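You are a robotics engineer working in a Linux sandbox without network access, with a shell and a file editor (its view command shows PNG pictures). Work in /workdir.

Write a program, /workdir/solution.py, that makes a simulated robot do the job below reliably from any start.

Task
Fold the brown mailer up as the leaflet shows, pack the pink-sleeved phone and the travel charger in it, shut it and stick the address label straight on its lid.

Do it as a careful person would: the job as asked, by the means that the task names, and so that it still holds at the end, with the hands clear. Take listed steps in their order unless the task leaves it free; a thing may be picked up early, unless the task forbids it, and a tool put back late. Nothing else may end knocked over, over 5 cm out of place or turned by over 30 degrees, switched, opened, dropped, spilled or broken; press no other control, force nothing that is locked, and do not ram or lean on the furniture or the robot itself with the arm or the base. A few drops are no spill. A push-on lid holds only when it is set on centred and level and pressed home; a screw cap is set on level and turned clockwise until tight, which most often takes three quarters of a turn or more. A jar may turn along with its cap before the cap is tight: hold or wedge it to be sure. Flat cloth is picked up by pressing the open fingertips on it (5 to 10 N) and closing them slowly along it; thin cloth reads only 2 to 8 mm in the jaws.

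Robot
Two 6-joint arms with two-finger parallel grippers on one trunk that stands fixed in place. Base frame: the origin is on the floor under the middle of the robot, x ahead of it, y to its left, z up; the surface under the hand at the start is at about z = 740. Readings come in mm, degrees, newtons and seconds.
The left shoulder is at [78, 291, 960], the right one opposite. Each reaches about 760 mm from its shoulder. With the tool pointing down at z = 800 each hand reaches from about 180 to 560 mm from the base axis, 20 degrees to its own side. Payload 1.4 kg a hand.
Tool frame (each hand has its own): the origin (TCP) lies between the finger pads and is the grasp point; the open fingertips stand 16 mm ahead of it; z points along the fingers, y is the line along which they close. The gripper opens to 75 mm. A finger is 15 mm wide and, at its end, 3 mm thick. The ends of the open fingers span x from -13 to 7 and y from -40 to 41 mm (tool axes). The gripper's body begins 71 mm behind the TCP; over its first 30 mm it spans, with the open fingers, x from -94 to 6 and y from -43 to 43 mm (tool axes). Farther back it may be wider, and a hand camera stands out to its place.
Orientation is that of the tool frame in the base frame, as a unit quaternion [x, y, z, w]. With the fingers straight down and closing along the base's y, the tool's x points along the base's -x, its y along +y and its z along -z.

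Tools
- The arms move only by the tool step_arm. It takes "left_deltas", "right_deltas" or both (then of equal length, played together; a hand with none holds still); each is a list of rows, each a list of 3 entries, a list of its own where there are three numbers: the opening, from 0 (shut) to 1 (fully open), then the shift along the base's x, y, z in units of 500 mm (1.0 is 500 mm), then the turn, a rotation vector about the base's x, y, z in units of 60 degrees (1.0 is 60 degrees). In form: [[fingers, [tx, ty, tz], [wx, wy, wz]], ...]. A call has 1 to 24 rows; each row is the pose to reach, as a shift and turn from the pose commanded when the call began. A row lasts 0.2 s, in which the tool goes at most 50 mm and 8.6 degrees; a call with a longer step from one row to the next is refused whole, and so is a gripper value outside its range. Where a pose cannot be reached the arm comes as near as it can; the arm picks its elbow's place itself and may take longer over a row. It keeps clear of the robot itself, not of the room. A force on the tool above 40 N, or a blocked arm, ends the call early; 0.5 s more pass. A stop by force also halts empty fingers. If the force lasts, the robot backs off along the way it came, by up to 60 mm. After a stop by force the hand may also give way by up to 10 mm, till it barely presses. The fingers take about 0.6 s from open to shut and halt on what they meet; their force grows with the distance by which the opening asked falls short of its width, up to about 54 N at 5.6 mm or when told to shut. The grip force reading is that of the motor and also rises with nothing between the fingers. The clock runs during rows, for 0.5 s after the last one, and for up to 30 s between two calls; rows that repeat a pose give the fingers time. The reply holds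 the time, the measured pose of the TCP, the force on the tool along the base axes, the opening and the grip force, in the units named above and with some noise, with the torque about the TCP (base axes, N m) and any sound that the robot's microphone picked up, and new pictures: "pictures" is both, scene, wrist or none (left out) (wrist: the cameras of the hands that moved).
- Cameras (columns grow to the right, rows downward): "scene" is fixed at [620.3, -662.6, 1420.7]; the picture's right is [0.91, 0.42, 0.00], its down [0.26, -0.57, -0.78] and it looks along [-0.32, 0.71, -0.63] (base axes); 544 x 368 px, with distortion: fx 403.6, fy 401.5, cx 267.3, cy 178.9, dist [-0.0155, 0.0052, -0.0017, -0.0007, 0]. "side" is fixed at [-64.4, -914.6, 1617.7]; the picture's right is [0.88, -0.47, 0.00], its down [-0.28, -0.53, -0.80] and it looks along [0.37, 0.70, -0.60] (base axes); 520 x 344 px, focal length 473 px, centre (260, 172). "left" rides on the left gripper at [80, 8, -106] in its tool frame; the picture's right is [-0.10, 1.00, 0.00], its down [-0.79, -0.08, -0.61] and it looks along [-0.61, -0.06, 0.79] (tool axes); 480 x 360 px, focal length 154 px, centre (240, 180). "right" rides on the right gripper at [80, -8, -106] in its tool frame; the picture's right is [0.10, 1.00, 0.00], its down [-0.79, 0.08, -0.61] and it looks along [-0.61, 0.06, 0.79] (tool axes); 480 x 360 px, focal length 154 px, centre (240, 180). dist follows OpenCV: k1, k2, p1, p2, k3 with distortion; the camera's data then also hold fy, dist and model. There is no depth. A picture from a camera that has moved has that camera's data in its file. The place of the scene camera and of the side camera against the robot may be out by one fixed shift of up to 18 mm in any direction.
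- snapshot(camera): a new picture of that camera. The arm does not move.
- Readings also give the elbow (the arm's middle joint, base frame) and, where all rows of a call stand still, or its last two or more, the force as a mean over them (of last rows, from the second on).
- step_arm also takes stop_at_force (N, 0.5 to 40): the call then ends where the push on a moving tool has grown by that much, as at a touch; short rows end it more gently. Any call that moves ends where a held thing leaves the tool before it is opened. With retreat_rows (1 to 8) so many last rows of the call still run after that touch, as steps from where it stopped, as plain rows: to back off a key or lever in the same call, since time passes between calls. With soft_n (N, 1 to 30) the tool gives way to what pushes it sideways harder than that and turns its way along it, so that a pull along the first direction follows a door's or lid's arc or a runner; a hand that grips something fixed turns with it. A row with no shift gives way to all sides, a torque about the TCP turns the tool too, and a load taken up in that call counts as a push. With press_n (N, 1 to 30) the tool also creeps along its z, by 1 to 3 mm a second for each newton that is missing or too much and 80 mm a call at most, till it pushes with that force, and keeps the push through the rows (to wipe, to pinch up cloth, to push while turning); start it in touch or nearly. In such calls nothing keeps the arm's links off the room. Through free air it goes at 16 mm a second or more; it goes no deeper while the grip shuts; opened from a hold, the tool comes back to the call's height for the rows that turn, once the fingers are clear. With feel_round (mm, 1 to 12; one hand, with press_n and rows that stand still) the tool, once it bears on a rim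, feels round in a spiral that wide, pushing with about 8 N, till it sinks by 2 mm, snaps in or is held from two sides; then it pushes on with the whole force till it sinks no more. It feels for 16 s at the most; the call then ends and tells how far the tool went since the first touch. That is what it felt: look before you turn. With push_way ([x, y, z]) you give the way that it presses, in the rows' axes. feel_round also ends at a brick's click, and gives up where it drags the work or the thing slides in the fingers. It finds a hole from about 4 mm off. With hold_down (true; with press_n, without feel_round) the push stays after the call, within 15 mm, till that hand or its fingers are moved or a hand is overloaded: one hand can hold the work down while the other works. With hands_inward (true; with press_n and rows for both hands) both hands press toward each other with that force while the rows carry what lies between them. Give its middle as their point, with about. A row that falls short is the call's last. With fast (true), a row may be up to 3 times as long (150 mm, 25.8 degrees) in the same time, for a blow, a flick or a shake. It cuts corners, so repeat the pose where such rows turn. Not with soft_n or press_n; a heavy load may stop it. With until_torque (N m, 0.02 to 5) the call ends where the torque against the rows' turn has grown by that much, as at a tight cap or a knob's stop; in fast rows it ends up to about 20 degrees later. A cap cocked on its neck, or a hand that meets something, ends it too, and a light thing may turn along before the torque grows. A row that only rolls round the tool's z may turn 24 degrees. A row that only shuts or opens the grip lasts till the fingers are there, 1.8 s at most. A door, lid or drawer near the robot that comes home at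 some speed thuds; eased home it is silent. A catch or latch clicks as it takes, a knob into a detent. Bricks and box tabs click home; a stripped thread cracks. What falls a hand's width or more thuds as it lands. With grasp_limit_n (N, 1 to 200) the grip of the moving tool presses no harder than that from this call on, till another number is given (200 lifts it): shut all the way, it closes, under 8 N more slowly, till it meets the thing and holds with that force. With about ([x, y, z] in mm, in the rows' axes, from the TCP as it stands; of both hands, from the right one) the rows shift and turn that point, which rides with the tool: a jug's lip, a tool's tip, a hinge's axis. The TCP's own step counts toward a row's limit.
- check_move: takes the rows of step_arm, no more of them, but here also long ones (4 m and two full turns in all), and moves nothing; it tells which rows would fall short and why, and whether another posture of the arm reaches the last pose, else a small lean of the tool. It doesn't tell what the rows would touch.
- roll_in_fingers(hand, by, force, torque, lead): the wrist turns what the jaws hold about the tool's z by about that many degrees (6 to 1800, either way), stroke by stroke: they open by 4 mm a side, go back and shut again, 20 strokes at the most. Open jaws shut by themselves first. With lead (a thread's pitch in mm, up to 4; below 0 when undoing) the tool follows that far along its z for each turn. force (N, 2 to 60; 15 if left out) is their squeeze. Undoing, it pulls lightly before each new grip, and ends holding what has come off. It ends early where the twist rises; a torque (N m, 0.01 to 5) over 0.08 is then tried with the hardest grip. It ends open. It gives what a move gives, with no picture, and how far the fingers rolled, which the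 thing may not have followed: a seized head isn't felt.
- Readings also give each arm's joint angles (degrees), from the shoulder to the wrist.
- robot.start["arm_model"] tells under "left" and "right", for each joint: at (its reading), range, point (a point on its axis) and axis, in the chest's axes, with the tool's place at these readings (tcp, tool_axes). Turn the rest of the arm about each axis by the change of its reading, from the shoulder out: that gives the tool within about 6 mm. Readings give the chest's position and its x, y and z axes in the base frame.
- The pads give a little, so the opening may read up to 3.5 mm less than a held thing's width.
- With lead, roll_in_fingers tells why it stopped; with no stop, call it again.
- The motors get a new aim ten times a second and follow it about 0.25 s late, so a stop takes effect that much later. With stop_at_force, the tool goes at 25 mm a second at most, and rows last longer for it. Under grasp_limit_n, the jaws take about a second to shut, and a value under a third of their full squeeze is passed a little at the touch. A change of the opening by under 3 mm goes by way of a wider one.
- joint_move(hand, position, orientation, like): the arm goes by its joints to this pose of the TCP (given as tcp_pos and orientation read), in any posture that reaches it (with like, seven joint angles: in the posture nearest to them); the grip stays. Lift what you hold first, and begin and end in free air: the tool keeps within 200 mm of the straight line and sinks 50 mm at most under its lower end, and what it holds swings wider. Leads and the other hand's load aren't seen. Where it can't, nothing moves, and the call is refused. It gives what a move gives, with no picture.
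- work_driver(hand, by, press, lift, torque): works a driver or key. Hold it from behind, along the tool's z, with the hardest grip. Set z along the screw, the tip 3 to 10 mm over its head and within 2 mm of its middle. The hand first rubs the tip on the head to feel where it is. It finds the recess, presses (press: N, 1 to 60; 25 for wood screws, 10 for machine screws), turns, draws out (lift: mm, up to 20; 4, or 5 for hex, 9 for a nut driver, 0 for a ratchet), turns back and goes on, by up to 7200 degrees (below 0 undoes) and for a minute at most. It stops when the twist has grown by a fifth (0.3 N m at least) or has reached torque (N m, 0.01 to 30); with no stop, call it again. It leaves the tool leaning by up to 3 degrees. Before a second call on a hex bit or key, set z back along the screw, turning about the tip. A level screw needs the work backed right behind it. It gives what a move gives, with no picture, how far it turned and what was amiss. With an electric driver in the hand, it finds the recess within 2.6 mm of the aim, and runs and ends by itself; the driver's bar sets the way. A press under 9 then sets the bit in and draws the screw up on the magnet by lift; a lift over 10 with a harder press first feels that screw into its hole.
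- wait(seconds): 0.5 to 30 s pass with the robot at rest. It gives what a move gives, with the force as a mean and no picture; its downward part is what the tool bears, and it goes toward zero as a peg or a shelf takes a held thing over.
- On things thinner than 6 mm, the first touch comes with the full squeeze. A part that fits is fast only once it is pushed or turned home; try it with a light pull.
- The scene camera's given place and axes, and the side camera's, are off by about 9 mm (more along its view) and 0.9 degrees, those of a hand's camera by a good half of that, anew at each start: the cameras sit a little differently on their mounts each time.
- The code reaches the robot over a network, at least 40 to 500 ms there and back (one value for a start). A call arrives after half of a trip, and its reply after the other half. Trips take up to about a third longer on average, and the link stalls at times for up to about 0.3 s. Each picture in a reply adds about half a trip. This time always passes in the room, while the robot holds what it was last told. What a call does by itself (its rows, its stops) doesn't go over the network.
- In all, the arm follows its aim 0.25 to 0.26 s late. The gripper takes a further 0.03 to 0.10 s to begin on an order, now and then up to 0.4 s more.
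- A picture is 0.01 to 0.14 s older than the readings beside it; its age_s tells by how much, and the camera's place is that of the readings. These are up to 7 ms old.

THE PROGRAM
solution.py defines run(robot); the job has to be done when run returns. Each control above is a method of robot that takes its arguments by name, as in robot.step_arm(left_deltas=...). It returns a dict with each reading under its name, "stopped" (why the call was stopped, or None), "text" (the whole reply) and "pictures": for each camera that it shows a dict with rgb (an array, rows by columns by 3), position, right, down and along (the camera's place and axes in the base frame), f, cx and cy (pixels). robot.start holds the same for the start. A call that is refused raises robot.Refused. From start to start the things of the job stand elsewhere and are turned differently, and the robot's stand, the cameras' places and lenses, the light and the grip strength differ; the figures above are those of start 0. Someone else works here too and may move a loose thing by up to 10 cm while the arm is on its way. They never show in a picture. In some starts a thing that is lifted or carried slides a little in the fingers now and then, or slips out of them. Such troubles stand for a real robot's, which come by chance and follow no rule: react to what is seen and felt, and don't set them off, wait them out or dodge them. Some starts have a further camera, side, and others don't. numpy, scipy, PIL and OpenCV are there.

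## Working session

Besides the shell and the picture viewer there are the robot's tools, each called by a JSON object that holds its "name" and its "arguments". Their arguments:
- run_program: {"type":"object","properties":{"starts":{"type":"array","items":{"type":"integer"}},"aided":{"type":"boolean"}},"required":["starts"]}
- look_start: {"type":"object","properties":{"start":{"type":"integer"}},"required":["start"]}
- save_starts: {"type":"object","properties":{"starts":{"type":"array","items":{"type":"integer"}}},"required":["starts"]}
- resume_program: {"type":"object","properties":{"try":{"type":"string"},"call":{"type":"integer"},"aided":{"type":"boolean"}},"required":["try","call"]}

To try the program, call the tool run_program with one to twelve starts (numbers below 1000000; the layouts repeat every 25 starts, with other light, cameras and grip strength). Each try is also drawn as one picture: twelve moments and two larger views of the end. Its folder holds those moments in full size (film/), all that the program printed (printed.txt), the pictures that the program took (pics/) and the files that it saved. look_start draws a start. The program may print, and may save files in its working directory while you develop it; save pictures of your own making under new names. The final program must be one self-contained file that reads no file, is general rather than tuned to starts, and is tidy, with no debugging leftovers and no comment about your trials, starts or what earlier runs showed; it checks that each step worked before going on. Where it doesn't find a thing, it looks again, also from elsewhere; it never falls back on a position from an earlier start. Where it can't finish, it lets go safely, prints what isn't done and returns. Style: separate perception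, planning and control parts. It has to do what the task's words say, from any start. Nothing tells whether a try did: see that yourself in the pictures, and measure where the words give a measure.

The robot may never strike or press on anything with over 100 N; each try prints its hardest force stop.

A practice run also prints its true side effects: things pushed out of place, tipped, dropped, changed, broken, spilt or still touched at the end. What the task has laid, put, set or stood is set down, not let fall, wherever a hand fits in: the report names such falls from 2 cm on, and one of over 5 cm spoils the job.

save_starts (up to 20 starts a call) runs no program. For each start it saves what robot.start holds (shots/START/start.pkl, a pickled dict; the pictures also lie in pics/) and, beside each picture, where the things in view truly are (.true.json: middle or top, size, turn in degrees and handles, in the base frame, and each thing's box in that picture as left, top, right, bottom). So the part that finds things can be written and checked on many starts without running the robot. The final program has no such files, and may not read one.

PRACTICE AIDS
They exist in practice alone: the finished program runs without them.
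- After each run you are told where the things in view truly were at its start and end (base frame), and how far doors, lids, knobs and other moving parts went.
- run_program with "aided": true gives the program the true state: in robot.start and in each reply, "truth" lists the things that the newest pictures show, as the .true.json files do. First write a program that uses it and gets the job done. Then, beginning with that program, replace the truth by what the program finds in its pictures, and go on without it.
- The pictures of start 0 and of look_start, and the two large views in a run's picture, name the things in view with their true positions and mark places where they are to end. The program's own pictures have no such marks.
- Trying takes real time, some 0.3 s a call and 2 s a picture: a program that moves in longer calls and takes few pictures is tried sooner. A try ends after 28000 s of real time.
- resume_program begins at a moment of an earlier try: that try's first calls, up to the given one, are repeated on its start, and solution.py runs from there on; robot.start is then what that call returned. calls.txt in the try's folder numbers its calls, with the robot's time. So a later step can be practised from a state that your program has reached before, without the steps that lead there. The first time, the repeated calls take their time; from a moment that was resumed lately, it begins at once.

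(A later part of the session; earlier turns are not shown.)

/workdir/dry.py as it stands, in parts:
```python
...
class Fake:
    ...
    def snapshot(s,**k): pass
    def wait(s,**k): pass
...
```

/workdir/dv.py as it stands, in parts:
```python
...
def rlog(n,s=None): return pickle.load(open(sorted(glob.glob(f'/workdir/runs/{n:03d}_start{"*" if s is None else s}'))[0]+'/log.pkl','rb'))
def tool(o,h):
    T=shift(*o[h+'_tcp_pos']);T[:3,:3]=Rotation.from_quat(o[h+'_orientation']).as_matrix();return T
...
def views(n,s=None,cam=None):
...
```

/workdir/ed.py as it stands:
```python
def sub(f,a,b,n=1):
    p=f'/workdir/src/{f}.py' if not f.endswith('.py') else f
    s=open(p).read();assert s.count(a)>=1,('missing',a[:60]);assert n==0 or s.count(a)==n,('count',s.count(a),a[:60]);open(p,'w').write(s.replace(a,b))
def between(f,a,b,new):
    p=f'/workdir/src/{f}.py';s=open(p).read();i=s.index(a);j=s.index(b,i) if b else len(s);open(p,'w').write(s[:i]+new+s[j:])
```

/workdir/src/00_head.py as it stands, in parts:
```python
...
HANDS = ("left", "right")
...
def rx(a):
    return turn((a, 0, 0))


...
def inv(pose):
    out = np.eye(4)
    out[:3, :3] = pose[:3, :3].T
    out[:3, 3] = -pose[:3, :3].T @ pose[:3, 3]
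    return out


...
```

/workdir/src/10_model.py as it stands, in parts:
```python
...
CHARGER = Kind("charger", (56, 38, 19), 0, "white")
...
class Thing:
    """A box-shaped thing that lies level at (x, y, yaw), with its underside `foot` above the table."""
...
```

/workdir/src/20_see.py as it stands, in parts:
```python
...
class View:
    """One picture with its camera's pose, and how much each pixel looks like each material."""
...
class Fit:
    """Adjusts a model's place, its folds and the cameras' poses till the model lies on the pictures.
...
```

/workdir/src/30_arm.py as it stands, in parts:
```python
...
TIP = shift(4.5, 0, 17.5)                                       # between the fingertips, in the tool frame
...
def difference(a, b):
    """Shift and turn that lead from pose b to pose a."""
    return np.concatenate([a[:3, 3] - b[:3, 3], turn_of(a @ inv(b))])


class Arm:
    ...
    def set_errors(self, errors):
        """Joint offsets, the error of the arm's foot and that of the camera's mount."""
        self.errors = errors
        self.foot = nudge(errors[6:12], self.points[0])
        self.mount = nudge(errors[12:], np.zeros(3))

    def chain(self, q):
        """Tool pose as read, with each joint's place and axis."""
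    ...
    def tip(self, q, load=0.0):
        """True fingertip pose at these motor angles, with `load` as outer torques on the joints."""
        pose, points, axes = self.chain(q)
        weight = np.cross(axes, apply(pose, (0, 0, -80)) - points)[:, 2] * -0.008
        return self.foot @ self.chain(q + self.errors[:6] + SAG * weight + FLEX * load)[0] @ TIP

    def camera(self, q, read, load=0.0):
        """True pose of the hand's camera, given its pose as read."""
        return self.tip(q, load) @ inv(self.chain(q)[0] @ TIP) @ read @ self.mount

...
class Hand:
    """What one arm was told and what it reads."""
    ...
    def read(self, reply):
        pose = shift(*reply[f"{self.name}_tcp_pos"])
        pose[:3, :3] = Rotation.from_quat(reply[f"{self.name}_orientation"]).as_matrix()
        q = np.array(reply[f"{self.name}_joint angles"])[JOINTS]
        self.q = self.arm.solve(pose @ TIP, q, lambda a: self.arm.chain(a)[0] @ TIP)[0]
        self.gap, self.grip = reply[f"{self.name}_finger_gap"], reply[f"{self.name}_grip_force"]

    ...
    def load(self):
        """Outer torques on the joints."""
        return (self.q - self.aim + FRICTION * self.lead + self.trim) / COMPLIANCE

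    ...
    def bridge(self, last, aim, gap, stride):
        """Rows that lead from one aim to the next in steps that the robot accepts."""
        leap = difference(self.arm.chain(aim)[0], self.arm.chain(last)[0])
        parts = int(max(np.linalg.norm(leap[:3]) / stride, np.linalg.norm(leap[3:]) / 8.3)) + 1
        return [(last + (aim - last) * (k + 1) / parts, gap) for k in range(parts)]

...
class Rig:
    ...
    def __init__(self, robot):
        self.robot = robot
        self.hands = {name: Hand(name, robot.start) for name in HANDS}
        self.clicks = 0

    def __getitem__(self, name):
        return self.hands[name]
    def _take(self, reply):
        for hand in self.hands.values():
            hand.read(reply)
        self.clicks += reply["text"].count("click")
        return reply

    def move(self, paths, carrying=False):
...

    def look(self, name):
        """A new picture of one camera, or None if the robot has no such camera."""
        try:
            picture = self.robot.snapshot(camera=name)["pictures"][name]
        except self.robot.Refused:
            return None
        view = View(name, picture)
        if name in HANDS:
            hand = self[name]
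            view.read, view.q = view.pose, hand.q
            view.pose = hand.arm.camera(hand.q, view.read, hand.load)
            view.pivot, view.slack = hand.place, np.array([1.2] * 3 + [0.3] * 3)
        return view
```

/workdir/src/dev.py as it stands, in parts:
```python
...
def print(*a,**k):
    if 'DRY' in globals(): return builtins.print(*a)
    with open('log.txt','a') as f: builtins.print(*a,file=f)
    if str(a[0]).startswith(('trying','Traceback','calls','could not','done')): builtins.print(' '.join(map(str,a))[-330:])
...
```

```bash
cd /workdir && cat > t74.py <<'E'
from dv import *
d=pickle.load(open('runs/082_start47/cp_4.pkl','rb'));err=d['job'][2]['rig'][2]['hands']['left'][2]['arm'][2]['errors']
L=rlog(82,47);H=Hand('left',L[0]['o']);H.arm.set_errors(err)
for k,V,o in views(82,47,'left'):
    if 419<=k<=455:
        H.read(o);V.pose=H.arm.camera(H.q,V.pose);V.slack=np.array([1.2]*3+[.3]*3)
        f=Fit([V],Thing(CHARGER,(612.5,267,-167)),(8,8,6),reaches=(10,6,3,3));print(k,H.q,f.model.place,f.inliers)
E
python3 t74.py; cat scan.py | head -40
```

```text
420 [ 3.4 74.4 19.4 68.8 96.1 20. ] [ 611.5  270.9 -166.2] 11
422 [ 3.9 57.9 51.  52.6 96.2 20.4] [ 597.8  256.  -169.1] 18
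424 [16.2  4.2 96.3 68.  93.5 17.9] [ 612.6  267.1 -166.5] 80
426 [ 3.3 75.4 18.6 70.3 95.5 17.1] [ 611.4  272.  -167.8] 6
428 [ 3.6 55.2 57.6 49.8 96.3 20.5] [ 603.7  256.5 -166.5] 17
430 [15.9  4.  96.6 68.2 93.6 17.5] [ 612.7  266.9 -166.5] 80
432 [ 3.3 73.8 21.5 68.7 95.5 17.1] [ 611.5  271.6 -167.2] 9
434 [ 3.5 57.3 54.6 51.7 95.9 19.5] [ 623.6  264.5 -164.7] 39
436 [16.4  3.7 96.5 68.4 93.5 18. ] [ 612.6  267.2 -166.1] 80
447 [  6.6  17.9 101.6  58.7  79.5  -0.9] [ 614.6  267.1 -166.1] 23
450 [ 3.4 72.7 23.3 68.2 95.6 17.8] [ 611.6  270.5 -166.4] 12
452 [16.   3.6 96.2 68.5 93.6 18.1] [ 612.1  266.9 -166. ] 80
454 [ 3.2 70.9 26.1 65.3 95.6 17.5] [ 610.5  267.8 -164.8] 80
# scan.py: kinematic scans of composite moves (exec it)
import sys,glob,pickle,numpy as np
G=globals()
for f in sorted(glob.glob('/workdir/src/[0-9]*.py')): exec(compile(open(f).read().replace("if router.lack > 3: print('   tight route', side, round(router.lack))","REC['lack']=max(REC['lack'],router.lack)"),f,'exec'))
np.set_printoptions(precision=0,suppress=True,linewidth=200)
tell=lambda *a,**k:None
START=pickle.load(open('/workdir/shots/2/start.pkl','rb'))
MAPS=pickle.load(open('/workdir/maps.pkl','rb'))
class FR:
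    start=START
REC={}
def dmove(self,paths,**o):
    for name,s in paths.items():
        H=self[name];rows,end=H.rows([s] if isinstance(s,Stop) else s);A=np.array([a for a,_ in rows])
        m=np.minimum(A-H.arm.limits[0],H.arm.limits[1]-A);m[:,2]-=10
        if m.min()<REC['margin'][0]: REC['margin']=(m.min(),name[0]+str(m.min(0).argmin()),sys._getframe(1).f_code.co_name,sys._getframe(1).f_lineno)
        O=self[HANDS[1-HANDS.index(name)]];oc,orr=balls(O.arm,O.plan,O.opening)
        for q,g in rows[::2]:
            c,r=balls(H.arm,q,g);fn=sys._getframe(1).f_code.co_name
            d=(ROBOT_STAND.distance(c)-r).min()
            if d<REC['stand'][0]: REC['stand']=(d,fn)
            if JOB.feeder is not None and fn not in('peel_label',):
                d=(block(JOB.feeder@shift(0,-6,0),FEEDER_SIZE[0],FEEDER_SIZE[1]+12,75).distance(c)-r).min()
                if d<REC['feeder'][0]: REC['feeder']=(d,fn)
        REC['rows']+=len(rows)
        H.goal,H.push,H.plan,H.lead=end;H.q=H.plan.copy();H.aim,H.opening=rows[-1];H.gap=H.opening
    REC['calls']+=1
Rig.anchor=lambda self,n:setattr(self[n],'astray',False)
Rig.move=dmove;Rig.settle=lambda *a,**k:None
def attempt(act,place,folds={},label=None,errors=None):
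    global JOB
    REC.update(margin=(99,),stand=(99,),feeder=(99,),lack=0,rows=0,calls=0)
    JOB=job=Job(FR);job.mailer=Mailer(place,folds)
    for h in HANDS:
        H=job.rig[h]
        if errors is not None: H.arm.set_errors(errors[h]);H.forget_aim()
    if label is not None: job.note_feeder(Thing(LABEL,label))
    try:
        job.park(-1,1);REC.update(lack=0);act(job)
    except Trouble as e:
```

```bash
cd /workdir && cat > t74.py <<'E'
from dv import *
d=pickle.load(open('runs/082_start47/cp_4.pkl','rb'));err=d['job'][2]['rig'][2]['hands']['left'][2]['arm'][2]['errors']
L=rlog(82,47);H=Hand('left',L[0]['o']);H.arm.set_errors(err);print(err)
for k,V,o in views(82,47,'left'):
    if 400<=k<=492:
        H.read(o);rel=inv(tool(o,'left'))@V.pose
        if k<403: rel0=rel
        print(k,H.q,'moved',difference(rel,rel0),o.get('left_force'),o.get('left_wrist_torque'))
E
python3 t74.py; sed -n 419,427p runs/082_start47/calls.txt; cat runs/082_start47/pics/4[89]*_left.json | head -40
```

```text
[ 0.1 -0.1 -0.  -1.8 -0.2 -2.1 -9.3 -3.1  1.5  0.3 -0.6 -0.  -1.7 -2.2 -2.1  0.1 -0.2  0.1]
400 [ -8.3  15.4 123.   39.   90.5   9.1] moved [0. 0. 0. 0. 0. 0.] [1.6, -0.3, -1.0] [-0.01, 0.02, -0.01]
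415 [ 39.8  49.1  62.   68.   87.8 -22.4] moved [-1.7  0.6  0.3 -0.   0.   0.1] [0.0, 0.4, -0.6] [-0.04, -0.03, -0.01]
417 [  6.2  17.9 101.1  59.   79.4  -1.8] moved [-1.1 -0.4 -0.  -0.1  0.1  0.1] [-2.0, 0.1, -0.6] [-0.02, -0.01, 0.03]
420 [ 3.4 74.4 19.4 68.8 96.1 20. ] moved [-1.1 -1.   1.   0.2 -0.4 -0. ] [1.9, 0.0, 0.1] [-0.05, 0.08, -0.01]
422 [ 3.9 57.9 51.  52.6 96.2 20.4] moved [ 2.8 -0.1  0.2 -0.4  0.8 -0. ] [-3.3, 0.6, -1.0] [-0.01, -0.04, -0.03]
424 [16.2  4.2 96.3 68.  93.5 17.9] moved [ 0.1  0.5 -0.3 -0.1  0.2 -0.1] [1.2, -0.7, 0.5] [-0.02, 0.0, -0.01]
426 [ 3.3 75.4 18.6 70.3 95.5 17.1] moved [-2.5 -0.1 -0.6  0.3 -0.7 -0.1] [-1.0, -0.8, 0.5] [-0.03, 0.06, 0.0]
428 [ 3.6 55.2 57.6 49.8 96.3 20.5] moved [ 4.5  1.5  2.  -0.4  1.   0.1] [1.8, 0.3, -0.3] [-0.03, -0.02, -0.02]
430 [15.9  4.  96.6 68.2 93.6 17.5] moved [-0.7 -0.  -0.2 -0.   0.  -0. ] [0.7, -0.1, 1.5] [-0.03, 0.02, -0.01]
432 [ 3.3 73.8 21.5 68.7 95.5 17.1] moved [-3.4 -1.  -1.2  0.3 -1.  -0.2] [1.2, 0.6, 0.4] [0.02, 0.03, -0.03]
434 [ 3.5 57.3 54.6 51.7 95.9 19.5] moved [ 3.7  1.1  1.9 -0.4  1.   0.1] [2.1, -0.7, -0.3] [-0.01, 0.01, -0.03]
436 [16.4  3.7 96.5 68.4 93.5 18. ] moved [-0.2 -0.3 -0.  -0.   0.1  0. ] [2.3, -1.6, 1.9] [0.01, -0.01, 0.03]
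447 [  6.6  17.9 101.6  58.7  79.5  -0.9] moved [-0.6  0.1 -0.  -0.  -0.1 -0. ] [0.2, 0.5, 0.2] [0.01, -0.01, 0.03]
450 [ 3.4 72.7 23.3 68.2 95.6 17.8] moved [-4.  -1.6 -1.8  0.5 -1.3 -0.2] [-1.9, 0.1, 0.2] [-0.03, 0.02, -0.01]
452 [16.   3.6 96.2 68.5 93.6 18.1] moved [ 0.9  0.1  0.7 -0.2  0.2  0. ] [0.3, -0.4, 0.6] [0.0, -0.07, -0.02]
454 [ 3.2 70.9 26.1 65.3 95.6 17.5] moved [-3.  -1.  -1.8  0.3 -0.9 -0.1] [0.1, 0.5, 1.2] [-0.02, 0.05, -0.02]
469 [  6.4  27.4 110.3  32.7 105.6  52.5] moved [ 0.3 -0.1 -0.4 -0.1 -0.   0.1] [-0.4, -0.2, -0.2] [-0.03, -0.04, 0.0]
471 [  6.4  17.8 101.2  58.9  79.5  -1.5] moved [-0.4 -0.  -0.1 -0.1  0.   0. ] [0.0, -0.3, 0.1] [-0.03, 0.04, 0.04]
474 [ 0.3 33.2 95.7 50.  93.3 47.8] moved [ 0.3  0.1 -0.5  0.  -0.   0. ] [-0.8, -0.2, 0.6] [-0.02, 0.03, 0.02]
489 [ 40.1  48.5  63.5  66.6  88.  -23.3] moved [-1.6  1.  -0.  -0.   0.1  0. ] [-0.8, 0.7, -1.5] [-0.05, -0.03, -0.01]
491 [  6.2  18.4 100.9  59.   79.5  -1.3] moved [-0.8  0.3 -0.2 -0.1 -0.1 -0. ] [-0.8, -0.4, 0.9] [-0.01, -0.01, 0.02]
419 975.6 s step_arm
420 975.8 s snapshot
421 978.7 s step_arm
422 978.9 s snapshot
423 982.4 s step_arm
424 982.6 s snapshot
425 987.0 s step_arm
426 987.2 s snapshot
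427 990.2 s step_arm
{"position": [467.5, 244.4, 901.6], "right": [-0.2165, 0.9758, 0.0301], "down": [0.5635, 0.0997, 0.8201], "along": [0.7972, 0.1944, -0.5715], "f": 153.6, "cx": 240.0, "cy": 180.0, "age_s": 0.026}{"position": [244.3, 219.4, 1081.9], "right": [0.0609, 0.998, 0.0211], "down": [0.6474, -0.0556, 0.7601], "along": [0.7597, -0.0327, -0.6494], "f": 153.6, "cx": 240.0, "cy": 180.0, "age_s": 0.028}{"position": [505.8, 250.0, 908.8], "right": [-0.1621, 0.9863, 0.0313], "down": [0.5621, 0.0662, 0.8245], "along": [0.8111, 0.1513, -0.5651], "f": 153.6, "cx": 240.0, "cy": 180.0, "age_s": 0.035}{"position": [470.7, 245.8, 899.5], "right": [-0.1991, 0.9795, 0.0326], "down": [0.5806, 0.0911, 0.8091], "along": [0.7895, 0.18, -0.5868], "f": 153.6, "cx": 240.0, "cy": 180.0, "age_s": 0.037}{"position": [242.4, 216.9, 1082.9], "right": [0.0626, 0.9979, 0.0175], "down": [0.6466, -0.0539, 0.761], "along": [0.7603, -0.0364, -0.6485], "f": 153.6, "cx": 240.0, "cy": 180.0, "age_s": 0.026}
```

```bash
cd /workdir && cat > t74.py <<'E'
from dv import *
d=pickle.load(open('runs/082_start47/cp_4.pkl','rb'));err=d['job'][2]['rig'][2]['hands']['left'][2]['arm'][2]['errors']
L=rlog(82,47);H=Hand('left',L[0]['o']);H.arm.set_errors(err)
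for k,V,o in views(82,47,'left'):
    if k in (420,422,426,428,432,434,450,454):
        H.read(o);P=V.pose=H.arm.camera(H.q,V.pose);best=None
        for a in range(-12,13,2):
            V.pose=P@rx(a);V.slack=np.array([3]*3+[2]*3);V.pivot=P[:3,3]
            f=Fit([V],Thing(CHARGER,(612.5,267,-167)),(0,0,0),reaches=(6,4,3,3))
            if best is None or f.inliers>best[0]: best=(f.inliers,difference(V.pose,P))
        print(k,best,o['pictures']['left']['age_s'],[t['centre'] for t in o['truth'] if 'charger' in t['name']])
E
python3 t74.py
```

```text
420 (80, array([ 2.1,  0. ,  0.1,  0.4, -5.3, -1.6])) 0.049 [[614.0, 270.0, 749.0]]
422 (69, array([-0.4,  1.3, -0.4,  0.2,  8.7,  0.5])) 0.028 [[614.0, 270.0, 749.0]]
426 (80, array([ 2.3, -0. ,  0.2,  0.2, -7.6, -1.2])) 0.041 [[614.0, 270.0, 749.0]]
428 (68, array([-0.9,  1.1, -0.3,  0.2,  8. ,  0.4])) 0.026 [[614.0, 270.0, 749.0]]
432 (80, array([ 1.9,  0.2, -0.6,  0.3, -6.3, -1.4])) 0.035 [[614.0, 270.0, 749.0]]
434 (80, array([-2.1,  0.7, -1. ,  0.5,  5.3, -0.1])) 0.037 [[614.0, 270.0, 749.0]]
450 (80, array([ 1.6,  0.3, -0.2,  0.4, -4.7, -1.4])) 0.052 [[614.0, 270.0, 749.0]]
454 (80, array([ 0.4,  0.5, -1.4,  0.6, -0.5, -1.5])) 0.037 [[614.0, 270.0, 749.0]]
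```

```bash
cd /workdir && cat > t75.py <<'E'
from dv import *
import sys
A=[]
for d in sorted(glob.glob(f'runs/{int(sys.argv[1]):03d}_start*')):
    s=d[14:];L=rlog(int(sys.argv[1]),s);st=L[0]['o']
    lens={h:inv(tool(st,h))@View(h,st['pictures'][h]).pose for h in HANDS};out=''
    for e in L:
        if 'left_tcp_pos' in e['o']: o=e['o']
        if e['f']=='snapshot':
            for h,p in e['o']['pictures'].items():
                if h in HANDS:
                    P=np.eye(4);P[:3,3]=p['position'];P[:3,:3]=Rotation.from_matrix(np.transpose([p['right'],p['down'],p['along']])).as_matrix()
                    m=difference(inv(tool(o,h))@P,lens[h]);a=np.linalg.norm(m[3:]);A.append(a)
                    if a>0.35: out+=' #%d%s %.1f(e%.0f)'%(e['n'],h[0],a,o[h+'_joint angles'][3])
    print(s,out)
print(len(A),np.percentile(A,[50,90,95,99]).round(2).tolist())
E
python3 t75.py 82; sed -n 1,45p src/20_see.py
```

```text
0  #430r 0.4(e100) #458r 0.5(e100)
12 
33 
39 
40  #380l 0.4(e63)
42  #15r 0.4(e78)
43  #25l 0.5(e76)
44  #459r 0.4(e102)
45  #180l 0.4(e104)
47  #420l 0.4(e20) #422l 0.9(e51) #426l 0.8(e19) #428l 1.1(e58) #432l 1.1(e22) #434l 1.1(e54) #450l 1.4(e24) #454l 0.9(e27) #552r 0.4(e104)
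6 
7 
1022 [0.12, 0.21, 0.26, 0.43]
# ============================================================================ perception

MAT_TINT = np.array([-0.52, -0.16])     # log(R/G), log(B/G) once grey is neutral
CARD_TINT = np.array([0.17, -0.26])
PINK_TINT = np.array([0.36, 0.05])
SEEN_FINGERTIPS = np.array([[6.9, -39.2, 16.0], [6.9, 39.2, 16.0]])    # open gripper, tool frame
CELL = 4.0                              # the table is mapped on a grid of this pitch
GRID = np.stack(np.meshgrid(np.arange(100, 900, CELL), np.arange(-760, 760, CELL), indexing="ij"), -1)


def ramp(values, zero, one):
    return np.clip((values - zero) / (one - zero), 0, 1).astype(np.float32)


class View:
    """One picture with its camera's pose, and how much each pixel looks like each material."""

    def __init__(self, name, picture):
        self.name = name
        self.rgb = np.ascontiguousarray(picture["rgb"])
        self.height, self.width = self.rgb.shape[:2]
        self.focal = np.array([picture["f"], picture.get("fy", picture["f"])], float)
        self.centre = np.array([picture["cx"], picture["cy"]], float) - 0.5
        self.dist = np.array(picture.get("dist", np.zeros(5)), float)
        self.pose = shift(*picture["position"])
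        axes = np.column_stack([picture["right"], picture["down"], picture["along"]])
        self.pose[:3, :3] = Rotation.from_matrix(axes).as_matrix()
        self.pivot = self.pose[:3, 3].copy()
        self.slack = np.array([12.0] * 3 + [0.9] * 3)
        self._classify()

    def _classify(self):
        smooth = cv2.GaussianBlur(self.rgb.astype(np.float32), (0, 0), 0.7) + 2
        tint = np.log(smooth[..., [0, 2]] / smooth[..., 1:2])
        green = (tint[..., 0] < -0.4) & (np.abs(tint[..., 1] + 0.15) < 0.2) & (smooth[..., 1] > 45)
        seen = green.sum() > 1500
        self.tint = tint - (np.median(tint[green], axis=0) - MAT_TINT if seen else (-0.05, 0.0))
        self.light = smooth[..., 1] / (np.percentile(smooth[..., 1][green], 70) if seen else 125.0)
        self.red = self.rgb[..., 0].astype(np.float32)
        self.card = ramp(np.linalg.norm(self.tint - CARD_TINT, axis=-1), 0.24, 0.12)
        self.pink = ramp(np.linalg.norm((self.tint - PINK_TINT) * (0.8, 1.2), axis=-1), 0.22, 0.11)
        self.pale = ramp(self.tint[..., 0], -0.15, -0.03) * ramp(self.tint[..., 1], -0.15, -0.07) * ramp(self.light, 0.45, 0.65)
        self.mat = ramp(self.tint[..., 0], -0.17, -0.33) * ramp(self.tint[..., 1], 0.1, 0.0)
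        grey = ramp(np.linalg.norm(self.tint, axis=-1), 0.2, 0.1)
        self.white = grey * ramp(self.light, 0.6, 0.9)
```

```bash
cd /workdir && python3 - <<'E'
from ed import *
sub('30_arm','''        parts = int(max(np.linalg.norm(leap[:3]) / stride, np.linalg.norm(leap[3:]) / 8.3)) + 1''','''        parts = int(max(np.linalg.norm(leap[:3]) / stride, np.linalg.norm(leap[3:]) / 8.3, np.abs(aim - last)[:3].max() / 9)) + 1''')
sub('30_arm','''"""Rows that lead from one aim to the next in steps that the robot accepts."""''','''"""Rows that lead from one aim to the next in steps that the robot accepts and that do not shake the arm."""''')
sub('30_arm','''        self.clicks = 0

    def __getitem__''','''        self.clicks, self.resting = 0, True

    def __getitem__''')
sub('30_arm','''        self.clicks += reply["text"].count("click")
''','''        self.clicks += reply["text"].count("click")
        self.resting = False
''')
between('30_arm','''    def look(self, name):''','''        view = View(name, picture)''','''    def rest(self):
        """Wait till the arms have stopped swinging."""
        for _ in range(4):
            if not self.resting:
                before = [hand.q for hand in self.hands.values()]
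                self._take(self.robot.wait(seconds=0.5))
                self.resting = np.abs(np.subtract([hand.q for hand in self.hands.values()], before)).max() < 0.4

    def look(self, name):
        """A new picture of one camera."""
        self.rest()
        picture = self.robot.snapshot(camera=name)["pictures"][name]
''')
sub('30_arm','''hand.arm.camera(hand.q, view.read, hand.load)''','''hand.arm.camera(hand.q, view.read)''')
sub('30_arm','''    def camera(self, q, read, load=0.0):''','''    def camera(self, q, read):''')
sub('30_arm','''self.tip(q, load) @ inv(self.chain(q)[0] @ TIP) @ read''','''self.tip(q) @ inv(self.chain(q)[0] @ TIP) @ read''')
E
grep -n 'look("s' src/[0-9]*.py; grep -n "" runs/082_start7/log.txt | sed -n '/fold the side walls/,/pack the phone/p' | cut -c1-200 | head -120
```

```text
src/50_bench.py:106:        scene = self.rig.look("scene")
src/50_bench.py:151:        scene = self.rig.look("scene")
131:== fold the side walls t=735
132:pinch l[-45.6 -59.3 46.8] e[-0.6 -1.2 -0.7] F[-0.2 -0.1 0.5] g3 | 405,54,742 -90 t1 lid=1 lbe=91
133:carried l[-44.7 -60.5 47.5] e[0.3 -2.4 -0.1] F[-0.3 -0.1 0.5] g3 | 401,125,743 -92 t1 
134:FIT#326 [397.4 130.8 -91. ] in517 sh0.94 fo0.74 d[-3.6 5.8 1. ]
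135:edge l[-196.3 -7.1 3.8] e[1. -3.4 1.3] F[4.4 0.3 -3.2] g45 | 402,125,741 -92 t0 
136:lifted l[-151.8 -8.4 86.4] e[10. -4.2 -3.5] F[1.9 -0.9 0.6] g45 | low=38 lwt=12 liw=12
137:up l[-142.9 -8.7 86.9] e[4. -3.2 0.6] F[0.8 0. -0.7] g73 | low=78 lwt=7 liw=6
138:over l[-105.5 -19.3 83.4] e[-1.2 -3. -2.6] F[1.6 -0. -0.4] g73 | lfe=90 low=90 lwt=21 liw=13
139:level l[-79.2 -20.5 36.4] e[-0.1 -4.2 -2.3] F[0.7 0.1 -2.6] g73 | lwt=88 liw=12
140:near l[-87.9 -21.3 21.3] e[1.2 3.9 3.5] F[0.6 0.3 -2.2] g25 | bw=86 lwt=98 liw=60
141:squeezed l[-95.5 -19.9 23.5] e[-0.7 -1.9 -0.5] F[-0.2 0. 0.2] g9 | 402,125,742 -92 t0 lwt=69 liw=111 TAB u91.85 z3.03
142:light l[-95.3 -19.9 23.7] e[-0.5 -1.9 -0.3] F[-0.2 0.1 -0.1] g9 | 402,125,741 -92 t0  TAB u91.93 z2.96
143:   grip 8.0 8.9 23.6
144:light l[-95.3 -19.6 24.7] e[-0.5 -1.6 0.7] F[0. 0.2 -0.7] g9 | 402,125,742 -92 t0  TAB u91.94 z2.99
145:   grip 8.0 9.0 30.5
146:light l[-95.4 -19.3 24.5] e[-0.6 -1.3 0.5] F[0. -0.1 -0.3] g9 | 402,125,741 -92 t0  TAB u91.85 z3.00
147:   grip 8.4 9.4 7.9
148:  #353 step_arm heard: click, click
149:eased l[-94.9 -19.4 3.1] e[-0.1 -1.4 -1.9] F[-0.2 -0.6 -14.3] g9 | lwt=80 liw=100 TAB u91.91 z1.74
150:   grip 9.4 8.3
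151:open l[-96.8 -19.2 5.1] e[-2. -1.2 0.1] F[0.2 -0. -0.2] g14 |  TAB u90.68 z1.84
152:FIT#360 [400. 129.1 -91.8] in506 sh0.91 fo0.75 d[-3. 4.1 0.2] low=85(90) lwt=90(80) liw=90(99)
153:p5 l[-98.4 -15.9 60.6] e[-2.2 -7.9 -0.5] F[0. 0.9 -5. ] g0 | 403,125,741 -92 t0  TAB u90.68 z1.84
154:p18 l[-98.7 -14.8 60. ] e[-2.5 -6.8 -1.1] F[ 0.1 0.3 -17.7] g0 | lwt=85 liw=95 TAB u91.83 z1.21
155:edge r[195.8 -6.3 3.8] e[-1.5 -2.7 1.3] F[-4.8 1. -3.9] g44 | 
156:lifted r[142.6 -3.6 95.3] e[-19.2 0.7 5.4] F[-1.9 0.7 -2.2] g45 | rwt=10 riw=9 row=47
157:edge r[195.4 -6.6 4.1] e[-1.9 -3. 1.6] F[-5.2 0.4 -2.7] g45 | 403,126,741 -92 t0 rwt=-1 riw=-1 row=3
158:lifted r[140.5 -7.4 89.9] e[-21.3 -3.2 -0. ] F[-0.7 -0. -0.4] g44 | rwt=6 riw=6 row=50
159:edge r[195.7 -6.7 3.7] e[-1.6 -3.1 1.2] F[-6.5 0.6 -2.9] g45 | rwt=-1 riw=-1 row=3
160:lifted r[138.5 -10. 88.3] e[-23.4 -5.8 -1.6] F[-1.1 0.2 -0.4] g45 | rwt=7 riw=6 row=51
161:trying again: the side flap slips off the finger
162:FIT#411 [400.4 130.9 -91.8] in474 sh0.88 fo0.69 d[-2.6 4.9 0.2] fw=93(89) low=84(90) lwt=90(84) liw=90(95) row=22(22)
163:up r[143.6 -7.6 87.2] e[-3.3 -2.1 1. ] F[0.1 -0.4 1.3] g75 | rfe=89 row=80
164:over r[105.3 -16.3 84.9] e[1. 0. -1.1] F[-1.8 0.2 -1. ] g75 | rwt=22 riw=13 row=90
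165:level r[79.6 -16.9 38.1] e[0.5 -0.5 -0.7] F[-0.3 0. -2. ] g75 | rwt=85 riw=12
166:  #419 step_arm stopped in row 13 (right hand): the held thing left the tool; the commanded pose is now the measured one
167:near r[86.5 -19. 25.1] e[-2.6 6.2 7.2] F[-0.9 0. -2.3] g27 | 403,127,741 -92 t0 rwt=99 riw=56
168:  #421 step_arm stopped in row 2 (right hand): the held thing left the tool; the commanded pose is now the measured one
169:  #422 step_arm heard: click, click
170:squeezed r[95.1 -18.1 26.7] e[0.3 -0.1 2.7] F[0. 0.3 -0.8] g9 | rwt=80 riw=100 fw=88 TAB u91.81 z1.74
171:light r[95.3 -18.2 26.9] e[0.5 -0.2 2.9] F[-0.1 0.3 -1. ] g9 |  TAB u91.90 z1.69
172:   grip 8.0 8.8 30.0
173:light r[95.3 -17.6 27.1] e[0.5 0.4 3.1] F[-0.2 0.3 -1.1] g9 |  TAB u91.90 z1.64
174:   grip 8.0 9.0 31.2
175:light r[95.1 -17.3 26.4] e[0.3 0.7 2.4] F[-0.1 0.1 -0.7] g10 | rwt=82 riw=99 TAB u91.88 z1.57
176:   grip 8.4 9.6 7.9
177:eased r[94. -15.8 5.4] e[-0.8 2.2 0.4] F[ 0. -0.1 -15.9] g10 | rwt=86 riw=95 TAB u91.94 z1.09
178:   grip 9.5 6.9
179:open r[95.4 -16.7 6.8] e[0.6 1.3 1.8] F[-0.4 0.2 -0.9] g14 |  TAB u90.70 z1.23
180:FIT#438 [401. 132.7 -91.5] in492 sh0.88 fo0.72 d[-2. 5.7 0.5] fw=95(87) low=85(90) lwt=90(84) liw=90(95) rwt=90(85)
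181:p5 r[97.9 -10. 62.1] e[1.7 -2. 1. ] F[-0.1 0.2 -5.4] g0 |  TAB u90.70 z1.23
182:p18 r[97. -9.8 63.1] e[0.8 -1.8 2. ] F[-0.1 0.2 -19. ] g0 |  TAB u90.60 z1.11
183:CP 4 443
184:== pack the phone and the charger t=1024
```

```bash
cd /workdir && ls && wc -l src/* && cat mk.py
```

```text
cal.pkl
clear.py
col.py
dims.py
dry.py
dv.py
ed.py
folded.pkl
geo.py
guard.py
hover.pkl
hull.py
lay.py
maps.pkl
mk.py
mont.py
o1
o2
opt.py
pics
poses.pkl
rect.py
runs
scan.py
shots
show_true.py
sight.pkl
sol_073.py
solution.py
sr.py
src
src_bak1
src_bak10
src_bak2
src_bak3
src_bak4
src_bak5
src_bak6
src_bak7
src_bak8
src_bak9
start0
summ.py
t1.py
t10.py
t11.py
t12.py
t13.py
t14.py
t15.py
t16.py
t17.py
t18.py
t19.py
t2.py
t20.py
t21.py
t22.py
t3.py
t30.py
t31.py
t32.py
t33.py
t34.py
t35.py
t36.py
t37.py
t4.py
t40.py
t41.py
t42.py
t43.py
t44.py
t45.py
t46.py
t47.py
t48.py
t49.py
t5.py
t50.py
t51.py
t52.py
t53.py
t54.py
t55.py
t56.py
t57.py
t58.py
t59.py
t6.py
t60.py
t61.py
t62.py
t63.py
t64.py
t65.py
t66.py
t67.py
t68.py
t69.py
t7.py
t70.py
t71.py
t72.py
t73.py
t74.py
t75.py
t8.py
t9.py
tb.py
things.pkl
v
    98 src/00_head.py
   127 src/10_model.py
   404 src/20_see.py
   326 src/30_arm.py
   221 src/40_plan.py
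   104 src/45_route.py
   194 src/50_bench.py
   588 src/55_moves.py
   293 src/60_job.py
    68 src/ctl0.py
    94 src/dev.py
    13 src/e1.py
    17 src/e2.py
    16 src/e3.py
    17 src/e4.py
    25 src/e5.py
    21 src/e6.py
    16 src/x1.py
    21 src/x10.py
    15 src/x11.py
    24 src/x12.py
    15 src/x13.py
    16 src/x14.py
     8 src/x15.py
     5 src/x16.py
     3 src/x17.py
    11 src/x18.py
     6 src/x19.py
    15 src/x2.py
    10 src/x20.py
    26 src/x21.py
     6 src/x22.py
     4 src/x23.py
    14 src/x24.py
    20 src/x25.py
     2 src/x26.py
    12 src/x3.py
     2 src/x30.py
     2 src/x31.py
     8 src/x32.py
     3 src/x33.py
     7 src/x34.py
     3 src/x35.py
    25 src/x36.py
     6 src/x37.py
     4 src/x38.py
    26 src/x39.py
    17 src/x4.py
    12 src/x40.py
    24 src/x41.py
    19 src/x5.py
     9 src/x6.py
    20 src/x7.py
    21 src/x8.py
    19 src/x9.py
  3102 total
import sys,glob,pickle,zlib,base64,re
# mk.py EXP [RUN CP]: build solution.py from the modules, the dev harness and an experiment
src=''.join(open(f).read() for f in sorted(glob.glob('src/[0-9]*.py')))
if sys.argv[1]!='final':
    st=[]
    for a,c in zip(sys.argv[2::2],sys.argv[3::2]):
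        r=a.split('_');d=sorted(glob.glob(f'runs/{int(r[0]):03d}_*{"start"+r[1] if r[1:] else ""}'))[0];b=open(f'{d}/cp_{c}.pkl','rb').read();p=pickle.loads(b);print('resume',d[5:],p['n'])
        st.append((base64.b64encode(zlib.compress(b)).decode(),p['n'],[float(x) for h in ('left','right') for x in p['job'][2]['rig'][2]['hands'][h][2]['q']]))
    src+=open('src/dev.py').read()+f'\nSTATES={st}\nSTATE,N0=STATES[0][:2] if STATES else ("",0)\n'+open(f'src/{sys.argv[1]}.py').read()
else:
    src=''.join(l for l in src.splitlines(True) if not l.rstrip().endswith('#dev') and not l.strip().startswith('tell('))
    src=re.sub(r'\n{4,}','\n\n\n',src)
compile(src,'solution.py','exec');open('solution.py','w').write(src)
```

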